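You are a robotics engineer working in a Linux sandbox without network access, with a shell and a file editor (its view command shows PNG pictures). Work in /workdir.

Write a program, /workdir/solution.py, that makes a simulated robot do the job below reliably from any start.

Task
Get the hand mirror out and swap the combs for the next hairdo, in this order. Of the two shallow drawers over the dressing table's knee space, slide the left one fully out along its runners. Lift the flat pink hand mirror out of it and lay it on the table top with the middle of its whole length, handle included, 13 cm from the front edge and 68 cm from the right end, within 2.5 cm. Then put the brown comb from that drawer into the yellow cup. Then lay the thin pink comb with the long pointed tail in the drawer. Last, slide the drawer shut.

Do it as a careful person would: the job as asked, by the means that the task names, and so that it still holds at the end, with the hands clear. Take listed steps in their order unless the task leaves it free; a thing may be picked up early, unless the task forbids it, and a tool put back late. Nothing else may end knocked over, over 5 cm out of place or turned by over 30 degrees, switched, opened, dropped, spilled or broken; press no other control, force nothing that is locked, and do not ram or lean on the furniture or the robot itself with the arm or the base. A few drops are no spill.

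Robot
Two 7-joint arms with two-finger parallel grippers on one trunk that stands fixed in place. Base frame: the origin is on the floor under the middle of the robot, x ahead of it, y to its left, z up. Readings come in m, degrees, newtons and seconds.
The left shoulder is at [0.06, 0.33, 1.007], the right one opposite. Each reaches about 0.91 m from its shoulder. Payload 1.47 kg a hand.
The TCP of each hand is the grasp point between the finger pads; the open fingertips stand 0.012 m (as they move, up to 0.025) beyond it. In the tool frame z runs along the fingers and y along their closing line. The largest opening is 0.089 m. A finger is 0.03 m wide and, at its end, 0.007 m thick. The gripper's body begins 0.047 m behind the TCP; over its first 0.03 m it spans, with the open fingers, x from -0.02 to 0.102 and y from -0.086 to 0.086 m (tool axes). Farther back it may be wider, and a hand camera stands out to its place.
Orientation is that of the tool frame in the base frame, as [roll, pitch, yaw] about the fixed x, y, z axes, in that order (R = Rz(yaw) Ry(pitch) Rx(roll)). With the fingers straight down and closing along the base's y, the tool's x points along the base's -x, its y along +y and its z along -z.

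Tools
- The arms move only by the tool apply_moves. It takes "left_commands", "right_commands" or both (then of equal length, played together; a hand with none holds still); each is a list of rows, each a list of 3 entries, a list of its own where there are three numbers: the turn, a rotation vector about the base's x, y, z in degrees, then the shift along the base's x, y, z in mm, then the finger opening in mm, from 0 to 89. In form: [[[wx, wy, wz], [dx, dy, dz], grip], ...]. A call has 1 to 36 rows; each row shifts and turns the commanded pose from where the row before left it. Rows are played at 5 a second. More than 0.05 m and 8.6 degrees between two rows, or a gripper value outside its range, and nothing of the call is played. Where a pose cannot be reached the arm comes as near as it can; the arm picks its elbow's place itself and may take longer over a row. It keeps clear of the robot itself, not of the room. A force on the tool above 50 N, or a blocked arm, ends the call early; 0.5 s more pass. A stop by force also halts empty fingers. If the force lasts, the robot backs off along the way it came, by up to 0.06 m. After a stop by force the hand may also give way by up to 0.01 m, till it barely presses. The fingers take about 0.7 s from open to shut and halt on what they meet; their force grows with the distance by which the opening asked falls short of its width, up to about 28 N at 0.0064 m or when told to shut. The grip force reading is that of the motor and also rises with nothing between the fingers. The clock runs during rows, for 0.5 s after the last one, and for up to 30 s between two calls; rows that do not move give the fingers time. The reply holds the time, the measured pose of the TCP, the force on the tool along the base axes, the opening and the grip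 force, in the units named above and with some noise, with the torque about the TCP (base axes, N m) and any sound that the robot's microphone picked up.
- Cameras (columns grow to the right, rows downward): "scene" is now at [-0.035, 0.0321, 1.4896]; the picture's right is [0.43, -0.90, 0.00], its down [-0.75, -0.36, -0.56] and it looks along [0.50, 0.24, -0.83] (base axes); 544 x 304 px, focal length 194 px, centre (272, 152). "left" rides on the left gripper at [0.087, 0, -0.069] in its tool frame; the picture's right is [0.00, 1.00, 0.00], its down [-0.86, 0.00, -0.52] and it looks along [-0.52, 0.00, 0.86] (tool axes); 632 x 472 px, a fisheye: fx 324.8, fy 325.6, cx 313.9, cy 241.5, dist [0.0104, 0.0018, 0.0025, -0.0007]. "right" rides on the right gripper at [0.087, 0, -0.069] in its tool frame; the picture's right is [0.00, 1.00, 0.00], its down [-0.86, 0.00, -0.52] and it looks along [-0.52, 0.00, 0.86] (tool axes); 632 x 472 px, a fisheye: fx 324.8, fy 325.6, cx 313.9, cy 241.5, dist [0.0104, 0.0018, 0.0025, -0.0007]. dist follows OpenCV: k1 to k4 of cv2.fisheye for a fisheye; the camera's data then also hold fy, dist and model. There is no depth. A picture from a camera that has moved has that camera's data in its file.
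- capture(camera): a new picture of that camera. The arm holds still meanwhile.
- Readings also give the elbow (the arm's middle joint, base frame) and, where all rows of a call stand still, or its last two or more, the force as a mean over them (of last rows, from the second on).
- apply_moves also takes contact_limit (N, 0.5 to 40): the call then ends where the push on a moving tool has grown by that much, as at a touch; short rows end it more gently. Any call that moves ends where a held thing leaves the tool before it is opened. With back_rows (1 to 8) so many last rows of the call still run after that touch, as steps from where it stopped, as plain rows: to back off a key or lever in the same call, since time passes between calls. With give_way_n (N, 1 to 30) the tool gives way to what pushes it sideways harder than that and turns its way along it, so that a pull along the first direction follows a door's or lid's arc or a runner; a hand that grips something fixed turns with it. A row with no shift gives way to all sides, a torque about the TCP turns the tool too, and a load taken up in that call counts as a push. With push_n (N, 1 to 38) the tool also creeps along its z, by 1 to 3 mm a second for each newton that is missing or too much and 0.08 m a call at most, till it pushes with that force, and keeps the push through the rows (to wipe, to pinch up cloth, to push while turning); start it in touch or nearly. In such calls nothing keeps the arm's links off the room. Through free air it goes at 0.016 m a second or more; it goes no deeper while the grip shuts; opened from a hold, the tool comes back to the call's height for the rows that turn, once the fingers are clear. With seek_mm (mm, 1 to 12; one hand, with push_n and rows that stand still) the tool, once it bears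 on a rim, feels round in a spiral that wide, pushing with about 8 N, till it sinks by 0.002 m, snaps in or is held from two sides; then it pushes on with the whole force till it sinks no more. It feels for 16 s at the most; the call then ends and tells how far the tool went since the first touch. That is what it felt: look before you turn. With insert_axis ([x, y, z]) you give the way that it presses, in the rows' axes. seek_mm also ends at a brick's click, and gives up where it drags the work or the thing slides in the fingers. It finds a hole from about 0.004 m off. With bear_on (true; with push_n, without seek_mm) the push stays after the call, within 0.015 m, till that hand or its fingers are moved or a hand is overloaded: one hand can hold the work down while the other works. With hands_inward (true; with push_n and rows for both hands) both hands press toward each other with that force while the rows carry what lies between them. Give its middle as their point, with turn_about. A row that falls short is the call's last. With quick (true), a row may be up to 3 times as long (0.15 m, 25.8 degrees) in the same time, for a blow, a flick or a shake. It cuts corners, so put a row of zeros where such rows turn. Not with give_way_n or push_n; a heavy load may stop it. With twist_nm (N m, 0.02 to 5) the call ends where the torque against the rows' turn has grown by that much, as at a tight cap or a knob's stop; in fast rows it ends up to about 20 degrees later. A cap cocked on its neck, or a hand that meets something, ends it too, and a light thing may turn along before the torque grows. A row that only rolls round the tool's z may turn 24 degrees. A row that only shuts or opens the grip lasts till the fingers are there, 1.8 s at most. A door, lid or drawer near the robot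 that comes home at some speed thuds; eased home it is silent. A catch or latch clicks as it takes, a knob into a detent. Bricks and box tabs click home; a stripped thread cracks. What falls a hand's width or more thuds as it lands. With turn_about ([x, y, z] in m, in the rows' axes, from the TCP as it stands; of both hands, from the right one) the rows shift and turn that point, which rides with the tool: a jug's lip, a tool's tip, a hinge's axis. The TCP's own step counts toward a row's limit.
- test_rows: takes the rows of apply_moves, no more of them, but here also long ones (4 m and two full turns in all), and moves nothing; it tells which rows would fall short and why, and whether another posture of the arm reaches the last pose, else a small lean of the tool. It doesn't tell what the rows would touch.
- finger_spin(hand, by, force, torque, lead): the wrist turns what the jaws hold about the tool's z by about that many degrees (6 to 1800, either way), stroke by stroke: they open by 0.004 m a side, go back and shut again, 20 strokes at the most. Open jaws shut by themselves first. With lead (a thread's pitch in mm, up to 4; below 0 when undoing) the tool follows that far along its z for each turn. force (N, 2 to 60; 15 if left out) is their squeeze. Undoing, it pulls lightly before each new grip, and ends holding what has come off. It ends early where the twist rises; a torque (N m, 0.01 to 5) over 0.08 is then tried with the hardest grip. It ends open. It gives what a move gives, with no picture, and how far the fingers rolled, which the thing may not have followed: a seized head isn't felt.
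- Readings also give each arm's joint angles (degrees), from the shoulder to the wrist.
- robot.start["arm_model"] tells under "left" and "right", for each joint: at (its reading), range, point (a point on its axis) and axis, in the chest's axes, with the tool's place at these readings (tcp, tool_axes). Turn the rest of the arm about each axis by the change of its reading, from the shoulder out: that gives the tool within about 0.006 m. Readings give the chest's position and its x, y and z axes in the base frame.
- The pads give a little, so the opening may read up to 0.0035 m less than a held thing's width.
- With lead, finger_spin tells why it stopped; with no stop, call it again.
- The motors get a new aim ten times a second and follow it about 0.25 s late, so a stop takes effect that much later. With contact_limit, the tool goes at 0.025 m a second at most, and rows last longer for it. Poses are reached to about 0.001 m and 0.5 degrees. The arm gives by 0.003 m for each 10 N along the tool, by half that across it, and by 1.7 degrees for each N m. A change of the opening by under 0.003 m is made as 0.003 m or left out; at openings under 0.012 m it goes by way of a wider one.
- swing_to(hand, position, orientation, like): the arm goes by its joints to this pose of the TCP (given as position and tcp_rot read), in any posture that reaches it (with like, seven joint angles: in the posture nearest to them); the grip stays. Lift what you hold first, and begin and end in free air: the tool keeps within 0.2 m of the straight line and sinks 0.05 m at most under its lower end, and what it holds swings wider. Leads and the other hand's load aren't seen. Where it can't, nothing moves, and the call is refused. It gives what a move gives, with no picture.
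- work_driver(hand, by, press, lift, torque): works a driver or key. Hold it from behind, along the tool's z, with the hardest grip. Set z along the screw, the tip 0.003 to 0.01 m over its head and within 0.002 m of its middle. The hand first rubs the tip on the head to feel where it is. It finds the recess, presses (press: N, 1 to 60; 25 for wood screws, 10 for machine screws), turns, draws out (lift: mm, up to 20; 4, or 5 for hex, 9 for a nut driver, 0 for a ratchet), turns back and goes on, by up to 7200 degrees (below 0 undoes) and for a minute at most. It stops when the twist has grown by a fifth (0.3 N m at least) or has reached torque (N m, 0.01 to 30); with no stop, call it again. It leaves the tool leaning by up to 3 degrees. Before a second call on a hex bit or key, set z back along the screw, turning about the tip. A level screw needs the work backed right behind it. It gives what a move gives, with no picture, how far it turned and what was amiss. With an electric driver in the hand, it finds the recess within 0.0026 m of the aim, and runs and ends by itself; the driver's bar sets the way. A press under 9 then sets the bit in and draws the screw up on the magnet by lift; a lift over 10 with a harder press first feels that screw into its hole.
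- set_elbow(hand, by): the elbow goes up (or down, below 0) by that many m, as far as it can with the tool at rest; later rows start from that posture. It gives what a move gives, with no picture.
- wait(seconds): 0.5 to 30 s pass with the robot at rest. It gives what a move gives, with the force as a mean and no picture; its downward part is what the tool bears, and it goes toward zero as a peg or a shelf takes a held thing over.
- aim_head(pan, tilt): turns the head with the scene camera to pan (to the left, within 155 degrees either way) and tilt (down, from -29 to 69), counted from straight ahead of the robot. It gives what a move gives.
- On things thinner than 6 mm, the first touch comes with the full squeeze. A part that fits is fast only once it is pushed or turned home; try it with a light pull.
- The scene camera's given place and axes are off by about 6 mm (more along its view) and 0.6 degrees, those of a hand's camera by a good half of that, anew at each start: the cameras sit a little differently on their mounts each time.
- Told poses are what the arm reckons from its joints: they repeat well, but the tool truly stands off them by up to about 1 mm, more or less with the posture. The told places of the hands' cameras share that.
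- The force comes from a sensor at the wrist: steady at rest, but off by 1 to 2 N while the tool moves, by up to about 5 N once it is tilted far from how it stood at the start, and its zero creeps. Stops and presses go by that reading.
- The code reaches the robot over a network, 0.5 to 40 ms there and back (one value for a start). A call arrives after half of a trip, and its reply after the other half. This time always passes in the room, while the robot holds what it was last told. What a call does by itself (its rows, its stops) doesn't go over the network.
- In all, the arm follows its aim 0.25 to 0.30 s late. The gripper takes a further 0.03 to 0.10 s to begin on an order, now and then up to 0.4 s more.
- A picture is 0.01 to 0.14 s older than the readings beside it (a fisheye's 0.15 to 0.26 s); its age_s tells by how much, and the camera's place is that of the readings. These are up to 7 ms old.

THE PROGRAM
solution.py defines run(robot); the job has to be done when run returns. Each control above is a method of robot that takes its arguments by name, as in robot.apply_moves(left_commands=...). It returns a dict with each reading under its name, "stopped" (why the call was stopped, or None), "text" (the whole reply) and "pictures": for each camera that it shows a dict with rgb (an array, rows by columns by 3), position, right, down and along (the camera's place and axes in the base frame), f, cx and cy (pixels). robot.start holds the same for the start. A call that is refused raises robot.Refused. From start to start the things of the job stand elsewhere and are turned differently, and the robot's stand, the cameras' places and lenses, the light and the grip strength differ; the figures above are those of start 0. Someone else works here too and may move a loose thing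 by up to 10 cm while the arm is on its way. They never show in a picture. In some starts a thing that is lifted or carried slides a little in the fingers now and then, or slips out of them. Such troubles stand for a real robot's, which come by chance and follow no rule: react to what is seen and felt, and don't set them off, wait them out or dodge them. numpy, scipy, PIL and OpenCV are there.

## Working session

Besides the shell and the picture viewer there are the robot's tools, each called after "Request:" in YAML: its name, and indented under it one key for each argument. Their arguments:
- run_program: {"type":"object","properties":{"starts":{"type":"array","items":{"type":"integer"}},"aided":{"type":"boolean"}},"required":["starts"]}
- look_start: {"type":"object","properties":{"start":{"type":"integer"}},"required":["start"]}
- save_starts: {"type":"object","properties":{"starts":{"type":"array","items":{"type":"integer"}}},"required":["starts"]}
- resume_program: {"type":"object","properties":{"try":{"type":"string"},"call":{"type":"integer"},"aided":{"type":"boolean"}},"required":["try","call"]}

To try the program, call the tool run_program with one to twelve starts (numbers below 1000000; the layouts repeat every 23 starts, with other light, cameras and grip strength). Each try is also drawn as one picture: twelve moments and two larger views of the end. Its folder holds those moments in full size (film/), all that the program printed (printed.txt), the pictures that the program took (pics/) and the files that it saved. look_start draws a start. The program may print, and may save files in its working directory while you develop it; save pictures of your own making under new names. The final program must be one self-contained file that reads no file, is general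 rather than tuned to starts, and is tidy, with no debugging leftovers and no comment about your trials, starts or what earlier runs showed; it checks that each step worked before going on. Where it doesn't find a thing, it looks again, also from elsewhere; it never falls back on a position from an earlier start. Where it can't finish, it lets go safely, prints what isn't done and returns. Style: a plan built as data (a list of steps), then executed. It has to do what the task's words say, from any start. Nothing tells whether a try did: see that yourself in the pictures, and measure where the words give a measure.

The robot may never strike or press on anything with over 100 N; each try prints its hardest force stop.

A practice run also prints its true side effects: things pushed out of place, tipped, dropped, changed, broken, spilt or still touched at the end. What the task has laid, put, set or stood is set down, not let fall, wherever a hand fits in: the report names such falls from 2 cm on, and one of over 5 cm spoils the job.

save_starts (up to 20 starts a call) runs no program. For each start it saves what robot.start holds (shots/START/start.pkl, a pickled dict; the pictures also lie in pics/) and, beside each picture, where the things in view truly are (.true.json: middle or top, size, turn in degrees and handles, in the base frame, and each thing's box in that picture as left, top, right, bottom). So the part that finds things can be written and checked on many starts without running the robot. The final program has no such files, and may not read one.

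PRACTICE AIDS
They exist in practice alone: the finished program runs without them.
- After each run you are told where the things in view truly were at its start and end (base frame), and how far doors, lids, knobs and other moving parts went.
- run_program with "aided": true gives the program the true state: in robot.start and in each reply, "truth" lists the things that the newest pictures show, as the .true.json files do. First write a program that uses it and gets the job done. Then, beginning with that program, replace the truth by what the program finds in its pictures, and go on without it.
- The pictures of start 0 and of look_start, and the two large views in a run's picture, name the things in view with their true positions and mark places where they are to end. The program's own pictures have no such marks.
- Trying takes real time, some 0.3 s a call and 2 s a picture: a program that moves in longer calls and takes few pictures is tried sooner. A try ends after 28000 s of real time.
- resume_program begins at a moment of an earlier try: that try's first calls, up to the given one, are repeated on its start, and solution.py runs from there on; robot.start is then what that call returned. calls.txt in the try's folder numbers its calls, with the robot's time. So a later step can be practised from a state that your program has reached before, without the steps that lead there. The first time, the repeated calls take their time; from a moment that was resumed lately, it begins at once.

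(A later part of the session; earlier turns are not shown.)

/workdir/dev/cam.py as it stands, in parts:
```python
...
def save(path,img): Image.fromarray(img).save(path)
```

Request:
run_program:
  starts: [0,1,3,4,5,6,7,8]
  aided: true

```text
start 0: the program ran to its end; ended at 276 s after 163 calls; force stops 0; side effects: none; picture: runs/020_start0/film.png
truly, at the start (base frame, m): left shallow drawer middle [0.764, 0.182, 0.665], slid to 0.0 (shut 0.0, open 0.32); dressing table front strip top [0.73, -0.2, 0.76], turned -90.0 degrees; plastic cup middle [0.643, 0.124, 0.81], turned 57.0 degrees; pink tail comb middle [0.758, 0.151, 0.762], turned 72.0 degrees; tablet power button middle [0.509, 0.523, 0.951], slid to -0.0 (shut 0.0, open 0.001); grey tablet middle [0.455, 0.525, 0.856], turned -39.0 degrees; tray release button middle [0.397, 0.422, 0.74], slid to -0.0 (shut 0.0, open 0.006); grey tablet stand middle [0.452, 0.521, 0.813], turned -39.0 degrees
truly, at the end (base frame, m): left shallow drawer middle [0.444, 0.182, 0.665], slid to 0.32 (shut 0.0, open 0.32); hand mirror middle [0.42, 0.184, 0.658], turned 90.0 degrees; dressing table front strip top [0.73, -0.2, 0.76], turned -90.0 degrees; comb middle [0.354, 0.191, 0.652], turned -90.0 degrees; plastic cup middle [0.643, 0.124, 0.81], turned 57.0 degrees; pink tail comb middle [0.758, 0.151, 0.762], turned 72.0 degrees; left shallow drawer tray top [0.502, 0.183, 0.65], turned -90.0 degrees; tablet power button middle [0.509, 0.523, 0.951], slid to -0.0 (shut 0.0, open 0.001); grey tablet middle [0.455, 0.525, 0.856], turned -39.0 degrees; grey tablet stand middle [0.452, 0.521, 0.813], turned -39.0 degrees; white teddy bear middle [0.771, 0.635, 0.816]; pink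 silk peony middle [0.86, 0.73, 0.937], turned -63.0 degrees; high chair tray middle [0.399, 0.578, 0.741], slid to 0.0 (shut 0.0, open 0.07); cream heart pot middle [0.885, 0.708, 0.914], turned -90.0 degrees; tray release button middle [0.397, 0.422, 0.74], slid to -0.0 (shut 0.0, open 0.006); right little drawer middle [0.876, 0.635, 0.806], slid to 0.0 (shut 0.0, open 0.052)
truly, parts that move: left shallow drawer slides from 0 (shut) to 320 (open) mm: 0 at the start, 0 to 320 on the way, 320 at the end; tablet power button slides from 0 (shut) to 1 (open) mm: -0 at the start, -0 to -0 on the way, -0 at the end; tray release button slides from 0 (shut) to 6 (open) mm: -0 at the start, -0 to -0 on the way, -0 at the end; high chair tray slides from 0 (shut) to 70 (open) mm: 0 at the start, 0 to 0 on the way, 0 at the end; right little drawer slides from 0 (shut) to 52 (open) mm: 0 at the start, 0 to 0 on the way, 0 at the end; middle little drawer slides from 0 (shut) to 52 (open) mm: 0 at the start, 0 to 0 on the way, 0 at the end; right shallow drawer slides from 0 (shut) to 320 (open) mm: 0 at the start, 0 to 0 on the way, 0 at the end
lay the hand mirror on the table top: there is no room to lay the hand mirror down
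lay the hand mirror on the table top: there is no room to lay the hand mirror down
lay the hand mirror on the table top: there is no room to lay the hand mirror down
lay the hand mirror on the table top: there is no room to lay the hand mirror down
Not done: lay the hand mirror on the table top; put the brown comb into the yellow cup; lay the tail comb in the drawer; slide the drawer shut.

start 1: the program ran to its end; ended at 413 s after 257 calls; force stops 0; side effects: none; picture: runs/020_start1/film.png
truly, at the start (base frame, m): left shallow drawer middle [0.764, 0.082, 0.665], slid to 0.0 (shut 0.0, open 0.32); dressing table front strip top [0.73, -0.3, 0.76], turned -90.0 degrees; plastic cup middle [0.749, 0.18, 0.81], turned 10.0 degrees; pink tail comb middle [0.65, 0.062, 0.762], turned -112.0 degrees; tablet power button middle [0.51, 0.423, 0.951], slid to -0.0 (shut 0.0, open 0.001); grey tablet middle [0.455, 0.425, 0.856], turned -40.0 degrees; tray release button middle [0.397, 0.322, 0.74], slid to -0.0 (shut 0.0, open 0.006); grey tablet stand middle [0.452, 0.421, 0.813], turned -40.0 degrees
truly, at the end (base frame, m): left shallow drawer middle [0.764, 0.082, 0.665], slid to -0.0 (shut 0.0, open 0.32); hand mirror middle [0.731, -0.2, 0.766], turned -59.0 degrees; dressing table front strip top [0.73, -0.3, 0.76], turned -90.0 degrees; comb middle [0.763, 0.19, 0.846], turned -144.0 degrees; plastic cup middle [0.748, 0.179, 0.81], turned 10.0 degrees; pink tail comb middle [0.739, 0.079, 0.652], turned -90.0 degrees; grey tablet middle [0.455, 0.425, 0.856], turned -40.0 degrees; grey tablet stand middle [0.452, 0.421, 0.813], turned -40.0 degrees; white teddy bear middle [0.771, 0.535, 0.816]; pink silk peony middle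 [0.86, 0.63, 0.937], turned -63.0 degrees; high chair tray middle [0.399, 0.478, 0.741], slid to 0.0 (shut 0.0, open 0.07); tray release button middle [0.397, 0.322, 0.74], slid to -0.0 (shut 0.0, open 0.006); cream heart pot middle [0.885, 0.608, 0.914], turned -90.0 degrees; right little drawer middle [0.876, 0.535, 0.806], slid to 0.0 (shut 0.0, open 0.052); purple wide-tooth comb middle [0.886, -0.309, 0.762], turned -87.0 degrees; middle little drawer middle [0.876, 0.621, 0.806], slid to 0.0 (shut 0.0, open 0.052)
truly, parts that move: left shallow drawer slides from 0 (shut) to 320 (open) mm: 0 at the start, 0 to 320 on the way, -0 at the end; tablet power button slides from 0 (shut) to 1 (open) mm: -0 at the start, -0 to -0 on the way, -0 at the end; tray release button slides from 0 (shut) to 6 (open) mm: -0 at the start, -0 to -0 on the way, -0 at the end; high chair tray slides from 0 (shut) to 70 (open) mm: 0 at the start, 0 to 0 on the way, 0 at the end; right little drawer slides from 0 (shut) to 52 (open) mm: 0 at the start, 0 to 0 on the way, 0 at the end; middle little drawer slides from 0 (shut) to 52 (open) mm: 0 at the start, 0 to 0 on the way, 0 at the end; right shallow drawer slides from 0 (shut) to 320 (open) mm: 0 at the start, 0 to 0 on the way, 0 at the end; spray trigger turns from 0 (shut) to 18 (open) degrees: -0 at the start, -0 to -0 on the way, -0 at the end
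lay the tail comb in the drawer: stopped in row 4 (left hand): the held thing left the tool; the commanded pose is now the measured one
lay the tail comb in the drawer: stopped in row 2 (left hand): the held thing left the tool; the commanded pose is now the measured one
The job is done.

start 3: the program ran to its end; ended at 380 s after 267 calls; force stops 0; side effects: none; picture: runs/020_start3/film.png
truly, at the start (base frame, m): left shallow drawer middle [0.764, 0.082, 0.665], slid to 0.0 (shut 0.0, open 0.32); dressing table front strip top [0.73, -0.3, 0.76], turned -90.0 degrees; plastic cup middle [0.704, 0.007, 0.81], turned 145.0 degrees; pink tail comb middle [0.693, 0.198, 0.762], turned -30.0 degrees; tablet power button middle [0.509, 0.423, 0.951], slid to -0.0 (shut 0.0, open 0.001); grey tablet middle [0.455, 0.425, 0.856], turned -39.0 degrees; tray release button middle [0.397, 0.322, 0.74], slid to -0.0 (shut 0.0, open 0.006); grey tablet stand middle [0.452, 0.421, 0.813], turned -39.0 degrees
truly, at the end (base frame, m): left shallow drawer middle [0.444, 0.082, 0.665], slid to 0.3199 (shut 0.0, open 0.32); hand mirror middle [0.728, -0.201, 0.766], turned -60.0 degrees; dressing table front strip top [0.73, -0.3, 0.76], turned -90.0 degrees; comb middle [0.469, 0.064, 0.652], turned -105.0 degrees; plastic cup middle [0.704, 0.007, 0.81], turned 145.0 degrees; pink tail comb middle [0.693, 0.198, 0.762], turned -30.0 degrees; left shallow drawer tray top [0.502, 0.083, 0.65], turned -90.0 degrees; tablet power button middle [0.509, 0.423, 0.951], slid to -0.0 (shut 0.0, open 0.001); nail brush middle [0.644, 0.082, 0.667], turned -90.0 degrees; grey tablet middle [0.455, 0.425, 0.856], turned -39.0 degrees; tray release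 button middle [0.397, 0.322, 0.74], slid to -0.0 (shut 0.0, open 0.006); grey tablet stand middle [0.452, 0.421, 0.813], turned -39.0 degrees; white teddy bear middle [0.771, 0.535, 0.816]; pink silk peony middle [0.86, 0.63, 0.937], turned -63.0 degrees; high chair tray middle [0.399, 0.478, 0.741], slid to 0.0 (shut 0.0, open 0.07); cream heart pot middle [0.885, 0.608, 0.914], turned -90.0 degrees
truly, parts that move: left shallow drawer slides from 0 (shut) to 320 (open) mm: 0 at the start, 0 to 320 on the way, 319.9 at the end; tablet power button slides from 0 (shut) to 1 (open) mm: -0 at the start, -0 to -0 on the way, -0 at the end; tray release button slides from 0 (shut) to 6 (open) mm: -0 at the start, -0 to -0 on the way, -0 at the end; high chair tray slides from 0 (shut) to 70 (open) mm: 0 at the start, 0 to 0 on the way, 0 at the end; right little drawer slides from 0 (shut) to 52 (open) mm: 0 at the start, 0 to 0 on the way, 0 at the end; middle little drawer slides from 0 (shut) to 52 (open) mm: 0 at the start, 0 to 0 on the way, 0 at the end; right shallow drawer slides from 0 (shut) to 320 (open) mm: 0 at the start, 0 to 0 on the way, 0 at the end
put the brown comb into the yellow cup: the cup is not to be seen under the comb
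letting go: stopped in row 13 (right hand): the held thing left the tool; the commanded pose is now the measured one
put the brown comb into the yellow cup: stopped in row 6 (right hand): the held thing left the tool; the commanded pose is now the measured one
put the brown comb into the yellow cup: the cup is not to be seen under the comb
put the brown comb into the yellow cup: the cup is not to be seen under the comb
letting go: stopped in row 19 (right hand): the held thing left the tool; the commanded pose is now the measured one
Not done: put the brown comb into the yellow cup; lay the tail comb in the drawer; slide the drawer shut.

start 4: the program ran to its end; ended at 296 s after 195 calls; force stops 0; side effects: none; picture: runs/020_start4/film.png
truly, at the start (base frame, m): left shallow drawer middle [0.764, 0.132, 0.665], slid to 0.0 (shut 0.0, open 0.32); dressing table front strip top [0.73, -0.25, 0.76], turned -90.0 degrees; plastic cup middle [0.664, 0.056, 0.81], turned -49.0 degrees; pink tail comb middle [0.673, 0.224, 0.762], turned 66.0 degrees; tablet power button middle [0.51, 0.473, 0.951], slid to -0.0 (shut 0.0, open 0.001); grey tablet middle [0.455, 0.475, 0.856], turned -40.0 degrees; tray release button middle [0.397, 0.372, 0.74], slid to -0.0 (shut 0.0, open 0.006); grey tablet stand middle [0.452, 0.471, 0.813], turned -40.0 degrees
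truly, at the end (base frame, m): left shallow drawer middle [0.444, 0.132, 0.665], slid to 0.3199 (shut 0.0, open 0.32); hand mirror middle [0.731, -0.143, 0.766], turned -60.0 degrees; dressing table front strip top [0.73, -0.25, 0.76], turned -90.0 degrees; comb middle [0.68, 0.067, 0.846], turned -145.0 degrees; plastic cup middle [0.664, 0.056, 0.81], turned -49.0 degrees; pink tail comb middle [0.658, 0.235, 0.762], turned 64.0 degrees; left shallow drawer tray top [0.502, 0.132, 0.65], turned -90.0 degrees; grey tablet middle [0.455, 0.475, 0.856], turned -40.0 degrees; grey tablet stand middle [0.452, 0.471, 0.813], turned -40.0 degrees; white teddy bear middle [0.771, 0.585, 0.816]; pink silk peony middle [0.86, 0.68, 0.937], turned -63.0 degrees; high chair tray middle [0.399, 0.528, 0.741], slid to 0.0 (shut 0.0, open 0.07); cream heart pot middle [0.885, 0.658, 0.914], turned -90.0 degrees; tray release button middle [0.397, 0.372, 0.74], slid to -0.0 (shut 0.0, open 0.006); right little drawer middle [0.876, 0.585, 0.806], slid to 0.0 (shut 0.0, open 0.052); purple wide-tooth comb middle [0.886, -0.259, 0.762], turned -87.0 degrees
truly, parts that move: left shallow drawer slides from 0 (shut) to 320 (open) mm: 0 at the start, 0 to 320 on the way, 319.9 at the end; tablet power button slides from 0 (shut) to 1 (open) mm: -0 at the start, -0 to -0 on the way, -0 at the end; tray release button slides from 0 (shut) to 6 (open) mm: -0 at the start, -0 to -0 on the way, -0 at the end; high chair tray slides from 0 (shut) to 70 (open) mm: 0 at the start, 0 to 0 on the way, 0 at the end; right little drawer slides from 0 (shut) to 52 (open) mm: 0 at the start, 0 to 0 on the way, 0 at the end; middle little drawer slides from 0 (shut) to 52 (open) mm: 0 at the start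, 0 to 0 on the way, 0 at the end; right shallow drawer slides from 0 (shut) to 320 (open) mm: 0 at the start, 0 to 0 on the way, 0 at the end
lay the tail comb in the drawer: the tail comb is not between the fingers
lay the tail comb in the drawer: the tail comb is not between the fingers
lay the tail comb in the drawer: the tail comb is not between the fingers
lay the tail comb in the drawer: the tail comb is not between the fingers
Not done: lay the tail comb in the drawer; slide the drawer shut.

start 5: the program ran to its end; ended at 220 s after 130 calls; force stops 0; side effects: tail comb is still touched; picture: runs/020_start5/film.png
truly, at the start (base frame, m): left shallow drawer middle [0.764, 0.132, 0.665], slid to 0.0 (shut 0.0, open 0.32); dressing table front strip top [0.73, -0.25, 0.76], turned -90.0 degrees; plastic cup middle [0.636, 0.088, 0.81], turned 11.0 degrees; pink tail comb middle [0.706, 0.155, 0.762], turned -87.0 degrees; tablet power button middle [0.51, 0.473, 0.951], slid to -0.0 (shut 0.0, open 0.001); grey tablet middle [0.455, 0.475, 0.856], turned -40.0 degrees; grey tablet stand middle [0.452, 0.471, 0.813], turned -40.0 degrees; tray release button middle [0.397, 0.372, 0.74], slid to -0.0 (shut 0.0, open 0.006)
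truly, at the end (base frame, m): left shallow drawer middle [0.444, 0.132, 0.665], slid to 0.32 (shut 0.0, open 0.32); hand mirror middle [0.73, -0.149, 0.766], turned -60.0 degrees; dressing table front strip top [0.73, -0.25, 0.76], turned -90.0 degrees; comb middle [0.651, 0.099, 0.846], turned -142.0 degrees; plastic cup middle [0.636, 0.088, 0.81], turned 11.0 degrees; pink tail comb middle [0.705, 0.155, 0.921], turned -86.0 degrees; left shallow drawer tray top [0.502, 0.132, 0.65], turned -90.0 degrees; hairbrush middle [0.901, 0.195, 0.78], turned -82.0 degrees; nail brush middle [0.643, 0.132, 0.667], turned -90.0 degrees; pink hair bobble middle [0.875, 0.05, 0.764], turned -80.0 degrees; pink elastic middle [0.891, 0.053, 0.763]; yellow hair bobble middle [0.88, -0.015, 0.764], turned -105.0 degrees; yellow elastic middle [0.896, -0.019, 0.763]; spray trigger middle [1.047, 0.161, 0.901], turned to -0.0 degrees (shut 0.0, open 18.0); pink claw clip middle [0.987, 0.056, 0.783], turned -70.0 degrees; purple hair bobble middle [0.875, -0.08, 0.764], turned -70.0 degrees
truly, parts that move: left shallow drawer slides from 0 (shut) to 320 (open) mm: 0 at the start, 0 to 320 on the way, 320 at the end; tablet power button slides from 0 (shut) to 1 (open) mm: -0 at the start, -0 to -0 on the way, -0 at the end; tray release button slides from 0 (shut) to 6 (open) mm: -0 at the start, -0 to -0 on the way, -0 at the end; high chair tray slides from 0 (shut) to 70 (open) mm: 0 at the start, 0 to 0 on the way, 0 at the end; right little drawer slides from 0 (shut) to 52 (open) mm: 0 at the start, 0 to 0 on the way, 0 at the end; middle little drawer slides from 0 (shut) to 52 (open) mm: 0 at the start, 0 to 0 on the way, 0 at the end; right shallow drawer slides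 from 0 (shut) to 320 (open) mm: 0 at the start, 0 to 0 on the way, 0 at the end; pink claw clip jaw turns from 0 (shut) to 58 (open) degrees: -0 at the start, -0 to -0 on the way, -0 at the end
lay the tail comb in the drawer: there is no room to lay the tail comb down
letting go: there is no room to lay the tail comb down
lay the tail comb in the drawer: there is no free way for the left arm
letting go: there is no room to lay the tail comb down
lay the tail comb in the drawer: there is no free way for the left arm
letting go: there is no room to lay the tail comb down
lay the tail comb in the drawer: there is no free way for the left arm
letting go: there is no room to lay the tail comb down
Not done: lay the tail comb in the drawer; slide the drawer shut.

start 6: the program ran to its end; ended at 324 s after 191 calls; force stops 0; side effects: none; picture: runs/020_start6/film.png
truly, at the start (base frame, m): left shallow drawer middle [0.764, 0.082, 0.665], slid to 0.0 (shut 0.0, open 0.32); dressing table front strip top [0.73, -0.3, 0.76], turned -90.0 degrees; plastic cup middle [0.696, -0.031, 0.81], turned 174.0 degrees; pink tail comb middle [0.717, 0.222, 0.762], turned -117.0 degrees; tablet power button middle [0.509, 0.423, 0.951], slid to -0.0 (shut 0.0, open 0.001); grey tablet middle [0.455, 0.425, 0.856], turned -39.0 degrees; tray release button middle [0.397, 0.322, 0.74], slid to -0.0 (shut 0.0, open 0.006); grey tablet stand middle [0.452, 0.421, 0.813], turned -39.0 degrees
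truly, at the end (base frame, m): left shallow drawer middle [0.764, 0.082, 0.665], slid to 0.0 (shut 0.0, open 0.32); hand mirror middle [0.732, -0.197, 0.766], turned -60.0 degrees; dressing table front strip top [0.73, -0.3, 0.76], turned -90.0 degrees; comb middle [0.713, -0.022, 0.846], turned -152.0 degrees; plastic cup middle [0.696, -0.031, 0.81], turned 174.0 degrees; pink tail comb middle [0.739, 0.083, 0.652], turned 91.0 degrees; grey tablet middle [0.455, 0.425, 0.856], turned -39.0 degrees; grey tablet stand middle [0.452, 0.421, 0.813], turned -39.0 degrees; white teddy bear middle [0.771, 0.535, 0.816]; pink silk peony middle [0.86, 0.63, 0.937], turned -63.0 degrees; high chair tray middle [0.399, 0.478, 0.741], slid to 0.0 (shut 0.0, open 0.07); tray release button middle [0.397, 0.322, 0.74], slid to -0.0 (shut 0.0, open 0.006); cream heart pot middle [0.885, 0.608, 0.914], turned -90.0 degrees; right little drawer middle [0.876, 0.535, 0.806], slid to 0.0 (shut 0.0, open 0.052); purple wide-tooth comb middle [0.886, -0.309, 0.762], turned -87.0 degrees; middle little drawer middle [0.875, 0.621, 0.806], slid to 0.0 (shut 0.0, open 0.052)
truly, parts that move: left shallow drawer slides from 0 (shut) to 320 (open) mm: 0 at the start, 0 to 320 on the way, 0 at the end; tablet power button slides from 0 (shut) to 1 (open) mm: -0 at the start, -0 to -0 on the way, -0 at the end; tray release button slides from 0 (shut) to 6 (open) mm: -0 at the start, -0 to -0 on the way, -0 at the end; high chair tray slides from 0 (shut) to 70 (open) mm: 0 at the start, 0 to 0 on the way, 0 at the end; right little drawer slides from 0 (shut) to 52 (open) mm: 0 at the start, 0 to 0 on the way, 0 at the end; middle little drawer slides from 0 (shut) to 52 (open) mm: 0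 at the start, 0 to 0 on the way, 0 at the end; right shallow drawer slides from 0 (shut) to 320 (open) mm: 0 at the start, 0 to 0 on the way, 0 at the end; clip box lid turns from 0 (shut) to 105 (open) degrees: -0 at the start, -0 to -0 on the way, -0 at the end
lay the tail comb in the drawer: the tail comb is not between the fingers
The job is done.

start 7: the program ran to its end; ended at 223 s after 132 calls; force stops 0; side effects: tail comb is still touched; picture: runs/020_start7/film.png
truly, at the start (base frame, m): left shallow drawer middle [0.764, 0.132, 0.665], slid to 0.0 (shut 0.0, open 0.32); dressing table front strip top [0.73, -0.25, 0.76], turned -90.0 degrees; plastic cup middle [0.646, 0.12, 0.81], turned -140.0 degrees; pink tail comb middle [0.714, 0.205, 0.762], turned -90.0 degrees; tablet power button middle [0.51, 0.473, 0.951], slid to -0.0 (shut 0.0, open 0.001); grey tablet middle [0.455, 0.475, 0.856], turned -40.0 degrees; tray release button middle [0.397, 0.372, 0.74], slid to -0.0 (shut 0.0, open 0.006); grey tablet stand middle [0.452, 0.471, 0.813], turned -40.0 degrees
truly, at the end (base frame, m): left shallow drawer middle [0.444, 0.132, 0.665], slid to 0.32 (shut 0.0, open 0.32); hand mirror middle [0.731, -0.155, 0.766], turned -60.0 degrees; dressing table front strip top [0.73, -0.25, 0.76], turned -90.0 degrees; comb middle [0.662, 0.131, 0.846], turned 34.0 degrees; plastic cup middle [0.646, 0.12, 0.81], turned -140.0 degrees; pink tail comb middle [0.714, 0.205, 0.921], turned -89.0 degrees; left shallow drawer tray top [0.502, 0.132, 0.65], turned -90.0 degrees; hairbrush middle [0.901, 0.195, 0.78], turned -82.0 degrees; nail brush middle [0.64, 0.132, 0.667], turned -90.0 degrees; pink hair bobble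 middle [0.875, 0.05, 0.764], turned -80.0 degrees; pink elastic middle [0.891, 0.053, 0.763]; yellow hair bobble middle [0.88, -0.015, 0.764], turned -105.0 degrees; spray trigger middle [1.047, 0.161, 0.901], turned to -0.0 degrees (shut 0.0, open 18.0); yellow elastic middle [0.896, -0.019, 0.763]; clip box lid middle [1.039, 0.25, 0.804], turned to -0.0 degrees (shut 0.0, open 105.0); grey tablet middle [0.455, 0.475, 0.856], turned -40.0 degrees
truly, parts that move: left shallow drawer slides from 0 (shut) to 320 (open) mm: 0 at the start, 0 to 320 on the way, 320 at the end; tablet power button slides from 0 (shut) to 1 (open) mm: -0 at the start, -0 to -0 on the way, -0 at the end; tray release button slides from 0 (shut) to 6 (open) mm: -0 at the start, -0 to -0 on the way, -0 at the end; high chair tray slides from 0 (shut) to 70 (open) mm: 0 at the start, 0 to 0 on the way, 0 at the end; right little drawer slides from 0 (shut) to 52 (open) mm: 0 at the start, 0 to 0 on the way, 0 at the end; middle little drawer slides from 0 (shut) to 52 (open) mm: 0 at the start, 0 to 0 on the way, 0 at the end; right shallow drawer slides from 0 (shut) to 320 (open) mm: 0 at the start, 0 to 0 on the way, 0 at the end; clip box lid turns from 0 (shut) to 105 (open) degrees: -0 at the start, -0 to -0 on the way, -0 at the end
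lay the tail comb in the drawer: there is no room to lay the tail comb down
letting go: there is no room to lay the tail comb down
lay the tail comb in the drawer: there is no free way for the left arm
letting go: there is no room to lay the tail comb down
lay the tail comb in the drawer: there is no free way for the left arm
letting go: there is no room to lay the tail comb down
lay the tail comb in the drawer: there is no free way for the left arm
letting go: there is no room to lay the tail comb down
Not done: lay the tail comb in the drawer; slide the drawer shut.

start 8: the program ran to its end; ended at 292 s after 181 calls; force stops 0; side effects: none; picture: runs/020_start8/film.png
truly, at the start (base frame, m): left shallow drawer middle [0.764, 0.132, 0.665], slid to 0.0 (shut 0.0, open 0.32); dressing table front strip top [0.73, -0.25, 0.76], turned -90.0 degrees; plastic cup middle [0.768, 0.043, 0.81], turned -20.0 degrees; pink tail comb middle [0.679, 0.291, 0.762], turned 169.0 degrees; tablet power button middle [0.509, 0.473, 0.951], slid to -0.0 (shut 0.0, open 0.001); grey tablet middle [0.455, 0.475, 0.856], turned -39.0 degrees
truly, at the end (base frame, m): left shallow drawer middle [0.764, 0.132, 0.665], slid to 0.0 (shut 0.0, open 0.32); hand mirror middle [0.728, -0.146, 0.766], turned -60.0 degrees; dressing table front strip top [0.73, -0.25, 0.76], turned -90.0 degrees; comb middle [0.785, 0.052, 0.846], turned -152.0 degrees; plastic cup middle [0.769, 0.043, 0.81], turned -20.0 degrees; pink tail comb middle [0.741, 0.137, 0.652], turned 90.0 degrees; grey tablet middle [0.455, 0.475, 0.856], turned -39.0 degrees; grey tablet stand middle [0.452, 0.471, 0.813], turned -39.0 degrees; white teddy bear middle [0.771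, 0.585, 0.816]; pink silk peony middle [0.86, 0.68, 0.937], turned -63.0 degrees; high chair tray middle [0.399, 0.528, 0.741], slid to 0.0 (shut 0.0, open 0.07); cream heart pot middle [0.885, 0.658, 0.914], turned -90.0 degrees; tray release button middle [0.397, 0.372, 0.74], slid to -0.0 (shut 0.0, open 0.006); right little drawer middle [0.876, 0.585, 0.806], slid to 0.0 (shut 0.0, open 0.052); purple wide-tooth comb middle [0.886, -0.259, 0.762], turned -87.0 degrees; middle little drawer middle [0.875, 0.671, 0.806], slid to 0.0 (shut 0.0, open 0.052)
truly, parts that move: left shallow drawer slides from 0 (shut) to 320 (open) mm: 0 at the start, 0 to 320 on the way, 0 at the end; tablet power button slides from 0 (shut) to 1 (open) mm: -0 at the start, -0 to -0 on the way, -0 at the end; high chair tray slides from 0 (shut) to 70 (open) mm: 0 at the start, 0 to 0 on the way, 0 at the end; tray release button slides from 0 (shut) to 6 (open) mm: -0 at the start, -0 to -0 on the way, -0 at the end; right little drawer slides from 0 (shut) to 52 (open) mm: 0 at the start, 0 to 0 on the way, 0 at the end; middle little drawer slides from 0 (shut) to 52 (open) mm: 0 at the start, 0 to 0 on the way, 0 at the end; right shallow drawer slides from 0 (shut) to 320 (open) mm: 0 at the start, 0 to 0 on the way, 0 at the end; clip box lid turns from 0 (shut) to 105 (open) degrees: -0 at the start, -0 to -0 on the way, -0 at the end
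lay the tail comb in the drawer: the tail comb is not between the fingers
The job is done.
```

```bash
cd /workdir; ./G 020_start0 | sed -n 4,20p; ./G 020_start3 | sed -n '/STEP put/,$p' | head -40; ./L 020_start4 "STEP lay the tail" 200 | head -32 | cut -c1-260
```

```text
STEP lay the hand mirror on the table top
 find hand mirror [-0.0307 0.0008 0.656 ] -89.4 likeness 0.84 contrast 0.79
 action Slide right [-0.0377 0.0157 0.69 0. 45. 0. ] None [-0.075 0. 0. ]
 find hand mirror [-0.0277 0.0008 0.656 ] -90.0 likeness 0.91 contrast 0.88
 action Slide right [-0.0345 0.0158 0.69 0. 45. 0. ] None [-0.075 0. 0. ]
 action Grasp right [-0.1027 0.0218 0.6739 -90. 0. 0. ] -0.021 h0, lean=0
 find hand mirror [-0.1005 0.0008 0.656 ] -90.6 likeness 0.94 contrast 0.91
 action Grasp right [-0.1003 0.0217 0.6739 -90.6 0. 0. ] -0.021 h0, lean=0
 touch True [-0. 0.0004 -0.0011 -0.1498 -0.2 -0.1 ]
 in hand 0.0008 0.8 like 0.74 before -32.0 0.22
 load est [-0.1009 0.004 0.7821] sag -32 true [-0.1014 0.0009 0.795 ] 0
SETBACK there is no room to lay the hand mirror down
 in hand 0.0000 0.8 like 0.58 before -32.0 0.15
 load est [-0.1798 0.0178 0.7487] sag -32 true [-0.1794 0.0218 0.761 ] 0
 laid True [0.0006 -0.0002 0.0018 0.45 0. 0.2 ]
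STEP lay the hand mirror on the table top
 find hand mirror [-0.1785 0.0008 0.656 ] 90.0 likeness 0.91 contrast 0.88
STEP put the brown comb into the yellow cup
 find brown comb [-0.045 0.0008 0.652 ] -83.4 likeness 0.81 contrast 0.70
 action Slide right [-0.0518 0.0008 0.682 0. 45. 0. ] None [-0.06 0. 0. ]
 find brown comb [-0.0442 0.0038 0.652 ] -85.2 likeness 0.82 contrast 0.88
 action Slide right [-0.051 0.0038 0.682 0. 45. 0. ] None [-0.06 0. 0. ]
 action Grasp right [-0.1089 0.0586 0.6715 94.8 0. 0. ] -0.055 h180, lean=0
 find brown comb [-0.099 0.0053 0.652 ] 95.4 likeness 0.86 contrast 0.99
 action Grasp right [-0.1042 0.06 0.6715 95.4 0. 0. ] 0.055 h0, lean=0
 touch True [0.0004 0.0002 0.0002 -0.05 0. -0. ]
 in hand 0.0008 0.8 like 0.81 before 0.0 0.78
 load est [-0.0989 0.0053 0.712 ] sag 0 true [-0.0977 0.0037 0.712 ] 0
 dip right [0.107 -0.0743 0.9091 27.578 80. 0. ]
 in hand 0.0000 2.8 like 0.82 before 0.0 0.76
 load est [0.1199 -0.0666 0.9718] sag 2.75 true [0.1205 -0.0677 0.971 ] 82
 dip right [0.1076 -0.0742 0.9101 27.5598 77.25 0. ]
 in hand 0.0000 2.8 like 0.82 before 2.8 0.82
 load est [0.1185 -0.0687 0.9718] sag 2.75 true [0.1195 -0.0697 0.971 ] 79
 dip right [0.1071 -0.0742 0.9101 27.578 77.25 0. ]
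 in hand 0.0000 2.8 like 0.82 before 2.8 0.82
 load est [0.1185 -0.0687 0.9718] sag 2.75 true [0.1195 -0.0697 0.971 ] 79
 dip right [0.1071 -0.0742 0.9101 27.578 77.25 0. ]
 in hand 0.0000 2.8 like 0.82 before 2.8 0.82
 load est [0.1185 -0.0687 0.9718] sag 2.75 true [0.1195 -0.0697 0.971 ] 79
 dip right [0.1071 -0.0742 0.9101 27.578 77.25 0. ]
 in hand 0.0000 2.8 like 0.82 before 2.8 0.82
 load est [0.1185 -0.0687 0.9718] sag 2.75 true [0.1195 -0.0697 0.971 ] 79
 dip right [0.1071 -0.0742 0.9101 27.578 77.25 0. ]
 in hand 0.0000 2.8 like 0.82 before 2.8 0.82
 load est [0.1185 -0.0687 0.9718] sag 2.75 true [0.1195 -0.0697 0.971 ] 79
SETBACK the cup is not to be seen under the comb
 in hand 0.0028 9.2 like 0.75 before 2.8 0.56
 load est [-0.1798 0.0018 0.6806] sag 9.25 true [-0.1787 -0.0035 0.678 ] 8
 in hand 0.0000 9.2 like 0.77 before 9.2 0.77
 load est [-0.1805 -0.0011 0.6959] sag 9.25 true [-0.1797 -0.0065 0.693 ] 8
SETBACK in let_go stopped in row 13 (right hand): the held thing left the tool; the commanded pose is now the measured one
STEP put the brown comb into the yellow cup
 find brown comb [-0.1762 -0.0082 0.652 ] -90.0 likeness 0.87 contrast 0.76
 action Grasp right [-0.1762 0.0468 0.6715 90. 0. 0. ] -0.055 h180, lean=0
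 find brown comb [-0.1762 -0.0045 0.652 ] -90.6 likeness 0.85 contrast 0.96
 action Grasp right [-0.1757 0.0505 0.6715 89.4 0. 0. ] -0.055 h180, lean=0
/workdir/runs/020_start4
STEP lay the tail comb in the drawer
101 r t171.4 [-0.0514 -0.1548 1.0501] [32. 80. -0.] F [-0.1, -0.1, -0.7] o 0.056 0.0 q [45, 10, -13, 144, -1, -53, 2] ez 1.29 
102 swing r t174.0 [-0.0205 -0.4504 1.0505] [0. 30. 22.] F [0.2, -0.1, -0.1] o 0.056 0.2 q [6, -11, -10, 126, 35, 40, -27] ez 1.30 
103 r t175.2 [-0.0203 -0.45 1.0494] [0. 30. 22.] F [0.0, 0.0, -0.2] o 0.0888 0.0 q [6, -11, -10, 126, 35, 40, -27] ez 1.30 
105 capture left | hand mirror [0.1312 -0.2815 0.766 ] -60.0 0 | comb [0.0809 -0.0713 0.846 ] -145.0 68 | pink tail comb [0.0745 0.0857 0.762 ] 66.0 0 | plastic cup [0.0649 -0.0823 0.81 ] -49.0 0
 cup [0.068 -0.09 ] 0.83 0.00
107 capture left | hand mirror [0.1312 -0.2815 0.766 ] -60.0 0 | comb [0.0809 -0.0713 0.846 ] -145.0 68 | pink tail comb [0.0745 0.0857 0.762 ] 66.0 0 | plastic cup [0.0649 -0.0823 0.81 ] -49.0 0
 find tail comb [0.0778 0.0828 0.762 ] 65.4 likeness 0.86 contrast 0.82
 action Grasp left [0.0965 0.1237 0.7833 65.4 0. 0. ] Pinch(along=0.045, across=0, width=0.028, heading=0, lean=0, cost=0.0) None
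108 l t179.4 [-0.0199 0.3599 1.0502] [-0. 30. -22.] F [-0.3, -0.5, -0.1] o 0.044 0.1 q [-15, 0, -14, 112, 41, 58, -49] ez 1.30 
109 swing l t182.5 [0.0384 0.1303 1.0494] [66. -0. 0.] F [-0.1, -0.1, -0.2] o 0.044 0.0 q [8, 22, -3, 75, 1, 84, 71] ez 1.26 
110 l t184.6 [0.0963 0.1238 0.8439] [65. -0. -0.] F [-0.2, -0.2, -0.6] o 0.044 0.1 q [6, 40, 0, 81, 0, 59, 72] ez 1.20 
112 capture right | hand mirror [0.1312 -0.2815 0.766 ] -60.0 0 | comb [0.0809 -0.0713 0.846 ] -145.0 68 | pink tail comb [0.0745 0.0857 0.762 ] 66.0 0 | plastic cup [0.0649 -0.0823 0.81 ] -49.0 0
 cup [0.0635 -0.0775] 0.72 0.00
114 capture left | hand mirror [0.1312 -0.2815 0.766 ] -60.0 0 | comb [0.0809 -0.0713 0.846 ] -145.0 68 | pink tail comb [0.0745 0.0857 0.762 ] 66.0 0 | plastic cup [0.0649 -0.0823 0.81 ] -49.0 0
 find tail comb [0.0755 0.0858 0.762 ] 65.4 likeness 0.89 contrast 0.89
 action Grasp left [0.0942 0.1267 0.7833 65.4 0. 0. ] Pinch(along=0.045, across=0, width=0.028, heading=0, lean=0, cost=0.0) None
115 l t188.9 [0.0942 0.1262 0.8184] [65. 0. -0.] F [-0.1, -0.2, 0.1] o 0.044 0.1 q [6, 41, 0, 83, 0, 56, 72] ez 1.19 
116 l t190.7 [0.0945 0.127 0.7892] [65. -0. 0.] F [-0.1, -0.2, -0.2] o 0.044 0.1 q [6, 44, 0, 83, 0, 53, 71] ez 1.18 lim3 
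117 l t192.3 [0.095 0.1268 0.7841] [65. -0. -0.] F [0.0, 0.1, 0.2] o 0.044 0.1 q [6, 44, 0, 83, 0, 52, 71] ez 1.18 lim3 TOUCH6
 touch True [0.0008 0.0002 0.0008 0.0003 -0.4 -0.1 ]
118 l t193.1 [0.0943 0.1262 0.7851] [65. -0. -0.] F [0.0, 0.0, -0.4] o 0.044 0.0 q [6, 44, 0, 84, 0, 52, 71] ez 1.18 
119 l t194.2 [0.0953 0.1268 0.788 ] [65. -0. -0.] F [0.1, -0.2, 3.8] o 0.0 18.5 q [6, 44, 0, 83, 0, 53, 71] ez 1.18 
SETBACK the tail comb is not between the fingers
121 l t196.2 [0.0957 0.1266 0.7884] [65. 0. -0.] F [-0.2, 0.3, 4.8] o 0.014 0.0 q [6, 44, 0, 84, 0, 52, 71] ez 1.18 
122 l t197.6 [0.0933 0.1269 0.8242] [65. -0. -0.] F [-0.1, -0.1, -0.4] o 0.014 0.0 q [6, 41, 0, 83, 0, 56, 71] ez 1.20 
123 l t199.7 [0.0388 0.1324 1.0519] [65. -0. -0.] F [-0.2, -0.2, 0.2] o 0.014 0.2 q [6, 21, -1, 76, 0, 83, 71] ez 1.26 
124 swing l t202.8 [-0.0201 0.3603 1.0502] [0. 30. -22.] F [-0.5, -0.6, -0.3] o 0.014 0.1 q [-24, 0, -6, 112, 41, 58, -49] ez 1.30 
125 l t204.1 [-0.0201 0.3603 1.0501] [0. 30. -22.] F [-0.3, -0.5, -0.2] o 0.0888 0.0 q [-24, 0, -6, 112, 41, 58, -48] ez 1.30 
STEP lay the tail comb in the drawer
128 capture left | hand mirror [0.1312 -0.2815 0.766 ] -60.0 0 | comb [0.0809 -0.0713 0.846 ] -145.0 68 | pink tail comb [0.0805 0.0827 0.762 ] 66.0 0 | plastic cup [0.0649 -0.0823 0.81 ] -49.0 0
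```

```bash
cd /workdir && ./L 020_start3 "dip right" 120 | head -14 | cut -c1-130; cat pk.py | head -20; ./L 020_start1 "STEP lay the tail" 150 | grep -B5 -m2 "^SETBACK" | cut -c1-150; ./L 020_start3 "STEP put" 150 | grep -B5 -m2 "^SETBACK stopped" | cut -c1-150
```

```text
/workdir/runs/020_start3
 dip right [0.107 -0.0743 0.9091 27.578 80. 0. ]
98 r t179.4 [0.1071 -0.0734 1.0303] [28. 80. 0.] F [0.0, 0.1, -0.4] o 0.0399 27.9 q [51, 37, -33, 110, -10, -44, 25] ez 
100 capture right | hand mirror [0.131 -0.2797 0.766 ] -60.0 0 | comb [0.1205 -0.0677 0.971 ] -153.0 82 | pink tail comb
 in hand 0.0000 2.8 like 0.82 before 0.0 0.76
 load est [0.1199 -0.0666 0.9718] sag 2.75 true [0.1205 -0.0677 0.971 ] 82
 cup [0.164 -0.0435] nan 0.12
102 capture left | hand mirror [0.131 -0.2797 0.766 ] -60.0 0 | comb [0.1205 -0.0677 0.971 ] -153.0 82 | pink tail comb 
 cup [0.108 -0.074] 0.87 0.00
 dip right [0.1076 -0.0742 0.9101 27.5598 77.25 0. ]
103 r t182.5 [0.1082 -0.0739 1.0308] [28. 77. -0.] F [0.1, 0.1, -0.5] o 0.0399 28.2 q [50, 35, -32, 110, -13, -40, 26] e
105 capture right | hand mirror [0.131 -0.2797 0.766 ] -60.0 0 | comb [0.1195 -0.0697 0.971 ] -152.0 79 | pink tail comb
 in hand 0.0000 2.8 like 0.82 before 2.8 0.82
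 load est [0.1185 -0.0687 0.9718] sag 2.75 true [0.1195 -0.0697 0.971 ] 79
import sys,pickle,numpy as np,os
from PIL import Image
d=sys.argv[1]; n=int(sys.argv[2]); sc=float(sys.argv[3])
ims=[Image.fromarray(pickle.load(open(f'{d}/{k}.pkl','rb'))['pic']['rgb']) for k in sys.argv[4:] if os.path.exists(f'{d}/{k}.pkl')]
w,h=int(632*sc),int(472*sc)
W=Image.new('RGB',(w*n,h*((len(ims)+n-1)//n)))
for i,m in enumerate(ims): W.paste(m.resize((w,h),Image.LANCZOS),(w*(i%n),h*(i//n)))
W.save('/workdir/pics/a.png')
 in hand 0.0000 0.8 like 0.88 before 0.0 0.88
 load est [-0.1807 -0.0003 0.6817] sag 0 true [-0.1804 -0.0001 0.681 ] 0
136 l t227.8 [-0.1796 -0.0451 0.7042] [-90. 0. 0.] F [-0.4, 0.0, 0.2] o 0.0282 20.4 q [39, 29, 0, 129, 0, 22, -50] ez 1.24 
137 l t229.9 [-0.1807 -0.045 0.6784] [-90. -0. -0.] F [-0.3, 0.0, 0.2] o 0.0282 21.1 q [39, 33, 0, 128, 0, 20, -50] ez 1.22 lim6 
138 l t231.3 [-0.174 -0.0467 0.6789] [-90. 1. 0.] F [-0.2, -0.2, 0.5] o 0.0 17.2 q [38, 34, 1, 127, 0, 19, -51] ez 1.22 lim4 stopped in row 4 (left ha
SETBACK stopped in row 4 (left hand): the held thing left the tool; the commanded pose is now the measured one
--
 in hand 0.0000 0.0 like 0.91 before 0.0 0.91
 load est [-0.1802 0.0005 0.6822] sag 0 true [-0.1794 0.0009 0.682 ] 1
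181 l t291.3 [-0.1801 -0.045 0.705 ] [-90. -0. 0.] F [0.0, 0.0, 0.4] o 0.0282 20.9 q [30, 29, 9, 129, -13, 23, -41] ez 1.24 
182 l t293.5 [-0.1799 -0.0452 0.678 ] [-90. 0. 0.] F [-0.2, 0.0, 0.3] o 0.0282 20.5 q [30, 34, 8, 128, -13, 20, -40] ez 1.22 lim6 
183 l t294.4 [-0.1801 -0.0453 0.6776] [-90. 0. -0.] F [-0.1, 0.0, 0.7] o 0.0 14.8 q [30, 34, 8, 128, -13, 19, -40] ez 1.22 lim4 stopped in row 2 (left
SETBACK stopped in row 2 (left hand): the held thing left the tool; the commanded pose is now the measured one
148 r t240.1 [-0.1758 0.0508 0.6717] [89. 0. -0.] F [0.0, 0.5, 0.3] o 0.0561 0.0 q [56, 49, -5, 98, 6, 34, -41] ez 1.16 lim3 TOUCH6
 touch True [-0.0002 0.0003 0.0002 -0.2502 0.2 -0.1 ]
149 r t240.9 [-0.1757 0.0507 0.674 ] [89. 0. -0.] F [-0.2, 0.4, -0.3] o 0.0561 0.1 q [56, 48, -5, 98, 6, 34, -41] ez 1.16 
150 r t241.8 [-0.1756 0.0503 0.6742] [89. -0. -0.] F [-0.1, 0.6, 2.4] o 0.0399 27.9 q [56, 49, -5, 98, 6, 34, -41] ez 1.16 
151 r t243.6 [-0.1762 0.0499 0.7332] [89. -0. -0.] F [-0.1, 0.6, -0.2] o 0.0 22.5 q [56, 41, -5, 100, 5, 40, -40] ez 1.19 stopped in row 6 (right hand
SETBACK stopped in row 6 (right hand): the held thing left the tool; the commanded pose is now the measured one
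```

```bash
cd /workdir && sed -n '130,140p' runs/020_start1/calls.txt | cut -c1-200; ./L 020_start1 "STEP lay the tail" 150 | grep -v capture | sed -n '9,22p' | cut -c1-130; for s in 019_start22 020_start1 020_start6 020_start8; do ./L $s "STEP lay the tail" 150 | grep -B2 -A1 "laid" | cut -c1-130; done; python3 pk.py runs/020_start3 2 1 v100 v105
```

```text
130 220.5 s apply_moves
131 221.5 s wait
132 221.5 s capture
133 225.8 s apply_moves
134 226.8 s wait
135 226.9 s capture
136 227.8 s apply_moves
137 229.9 s apply_moves
138 231.3 s apply_moves
139 232.3 s wait
140 233.3 s apply_moves
118 l t203.4 [-0.0202 0.3603 1.0502] [-0. 30. -22.] F [-0.8, 0.4, -0.4] o 0.0445 0.0 q [-8, -5, -14, 119, 39, 52, -43] ez 1.30 
119 swing l t204.9 [-0.0277 -0.0251 1.0505] [-112. -0. 0.] F [-0.3, -0.5, 0.1] o 0.0445 0.1 q [26, 21, 2, 76, -1, 83, -83] ez 1.26
120 l t207.7 [0.0348 -0.0566 0.8437] [-112. 0. 0.] F [0.0, -0.1, -0.1] o 0.0445 0.0 q [26, 42, 3, 76, -2, 61, -82] ez 1.19 
 cup [0.152 0.11 ] 0.70 0.00
 find tail comb [0.0515 -0.0177 0.762 ] -112.2 likeness 0.90 contrast 0.91
 action Grasp left [0.0345 -0.0594 0.7833 -112.2 0. 0. ] Pinch(along=0.045, across=0, width=0.028, heading=0, lean=0, cost=0.0) No
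125 l t212.1 [0.0337 -0.0592 0.8187] [-112. -0. 0.] F [-0.2, 0.1, 0.5] o 0.0445 0.0 q [27, 44, 2, 77, -2, 58, -82] ez 1.18 
126 l t213.9 [0.0347 -0.0596 0.7889] [-112. 0. -0.] F [-0.1, 0.1, 0.3] o 0.0445 0.1 q [27, 47, 2, 77, -2, 56, -83] ez 1.17 lim3 
127 l t215.9 [0.035 -0.0597 0.783 ] [-112. 0. -0.] F [0.1, -0.1, 0.8] o 0.0445 0.2 q [27, 48, 2, 78, -2, 55, -83] ez 1.17 lim3 TOU
 touch True [0.0005 -0.0003 -0.0003 0. 0. -0.1 ]
128 l t216.7 [0.0349 -0.0598 0.7841] [-112. 0. -0.] F [-0.1, -0.2, 0.3] o 0.0445 0.0 q [27, 48, 2, 78, -2, 55, -83] ez 1.17 
129 l t218.1 [0.0347 -0.0597 0.7845] [-112. 0. -0.] F [0.4, 0.2, 3.2] o 0.0282 20.9 q [27, 48, 2, 78, -2, 55, -83] ez 1.17 
130 l t220.5 [0.034 -0.0593 0.8229] [-112. 0. -0.] F [-0.4, -0.2, 0.0] o 0.0282 20.7 q [27, 44, 2, 77, -2, 59, -82] ez 1.18 
 in hand 0.0008 0.8 like 0.89 before 0.0 0.88
130 l t224.2 [-0.18 0.0451 0.6788] [-90. 0. -0.] F [0.1, -0.3, 0.5] o 0.0279 28.0 q [0, 31, 24, 137, -40, 18, -31] ez 1.23 lim6 
131 l t225.9 [-0.1772 0.044 0.6777] [-90. 0. -0.] F [1.9, -0.5, 5.3] o 0.0 22.0 q [0, 32, 23, 136, -40, 19, -31] ez 1.23 lim4 TOUC
 laid True [0.0028 -0.001 0.0032 -0.0002 0.1 -0.2 ]
132 l t227.7 [-0.1773 0.0443 0.6782] [-90. 0. -0.] F [0.3, -0.5, 2.6] o 0.016 0.0 q [0, 32, 24, 136, -40, 19, -31] ez 1.23 
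224 l t354.2 [-0.1795 -0.0451 0.6795] [-90. 0. -0.] F [-0.3, 0.0, 0.2] o 0.0282 21.0 q [26, 34, 12, 127, -18, 21, -37] ez 1.22 lim
225 l t355.9 [-0.1791 -0.0454 0.6749] [-90. 0. -0.] F [-0.2, -0.2, 0.7] o 0.0282 21.2 q [26, 35, 12, 127, -19, 20, -37] ez 1.22 li
 laid True [0.0009 -0.0004 0.0004 -0.1002 0.1 -0.2 ]
226 l t357.3 [-0.1799 -0.0454 0.6749] [-90. 0. -0.] F [-0.4, 0.0, 0.7] o 0.0442 0.1 q [26, 35, 12, 127, -19, 20, -37] ez 1.22 
160 l t266.8 [-0.18 0.0448 0.6785] [-90. 0. 0.] F [0.4, 0.0, -1.0] o 0.028 27.6 q [9, 30, 16, 138, -31, 16, -37] ez 1.24 lim6 
161 l t268.2 [-0.1801 0.0449 0.6753] [-90. 0. 0.] F [0.3, -0.1, -0.4] o 0.028 27.3 q [9, 30, 16, 138, -31, 15, -36] ez 1.23 lim4 T
 laid True [-0.0001 -0.0001 0.0008 0.2502 0.1 0.2 ]
162 l t269.1 [-0.1801 0.0448 0.6753] [-90. 0. 0.] F [0.4, -0.2, -0.7] o 0.0437 0.0 q [9, 30, 16, 138, -31, 15, -36] ez 1.23 
150 l t233.4 [-0.1801 0.0387 0.6786] [-90. 0. -0.] F [0.3, 0.1, 0.0] o 0.028 27.6 q [8, 27, 11, 142, -23, 12, -50] ez 1.25 lim6 
151 l t235.1 [-0.1791 0.0381 0.6746] [-90. -0. 0.] F [-0.4, 0.1, 0.3] o 0.028 28.3 q [10, 28, 9, 142, -24, 11, -48] ez 1.24 lim4 T
 laid True [0.0009 -0.0004 0.0001 0.0497 -0.1 0.3 ]
152 l t236.0 [-0.1794 0.039 0.6743] [-90. -0. 0.] F [-0.2, 0.0, 0.2] o 0.0435 0.1 q [10, 28, 9, 142, -24, 11, -48] ez 1.24 
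```

View /workdir/pics/a.png

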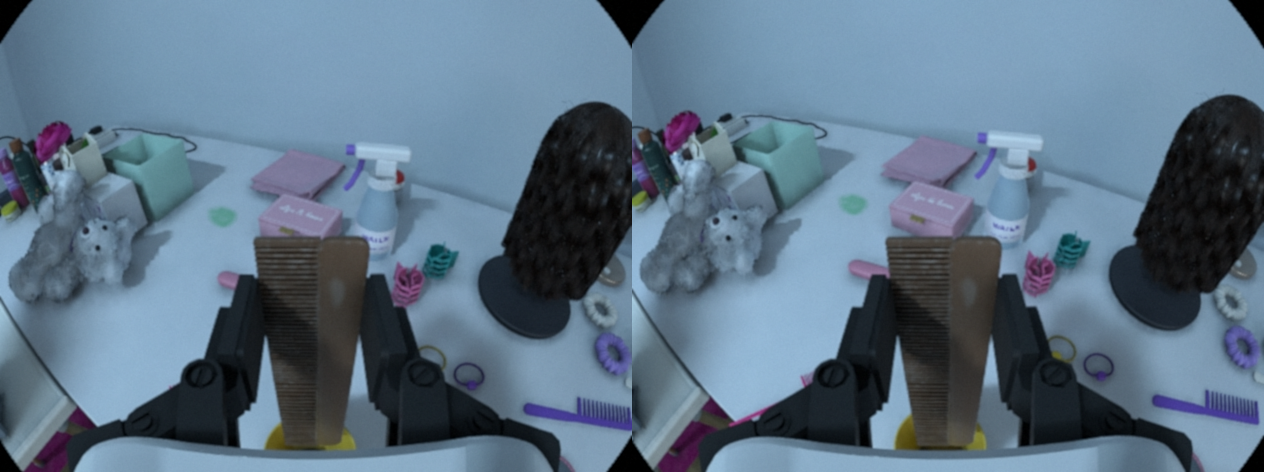

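```bash
cd /workdir && cat > solution.py <<'EOF'
import numpy as np
from PIL import Image
def run(robot):
    def show(r,tag):
        print(tag, np.round(r["left_position"],4), r["left_contact_force"], r["left_torque"], r["left_opening"], r["left_grasp_force"], r["stopped"])
    def cap(n):
        c=robot.capture(camera="left"); Image.fromarray(c["pictures"]["left"]["rgb"]).save(f"c{n}.png")
        print([ {k:v for k,v in t.items() if k not in("box",)} for t in c["truth"] if "tail" in t["name"]])
    show(robot.start,"s"); cap(0)
    r=robot.apply_moves(left_commands=[[[0,0,0],[0,0,-4],0]]*6); show(r,"d")
    for i in range(14):
        r=robot.apply_moves(left_commands=[[[0,0,0],[0,0,-0.6],0],[[0,0,0],[0,0,0],0],[[0,0,0],[0,0,0],0]]); show(r,i)
        if r["left_opening"]<0.01: break
    cap(1)
EOF
```

```text
(no output)
```

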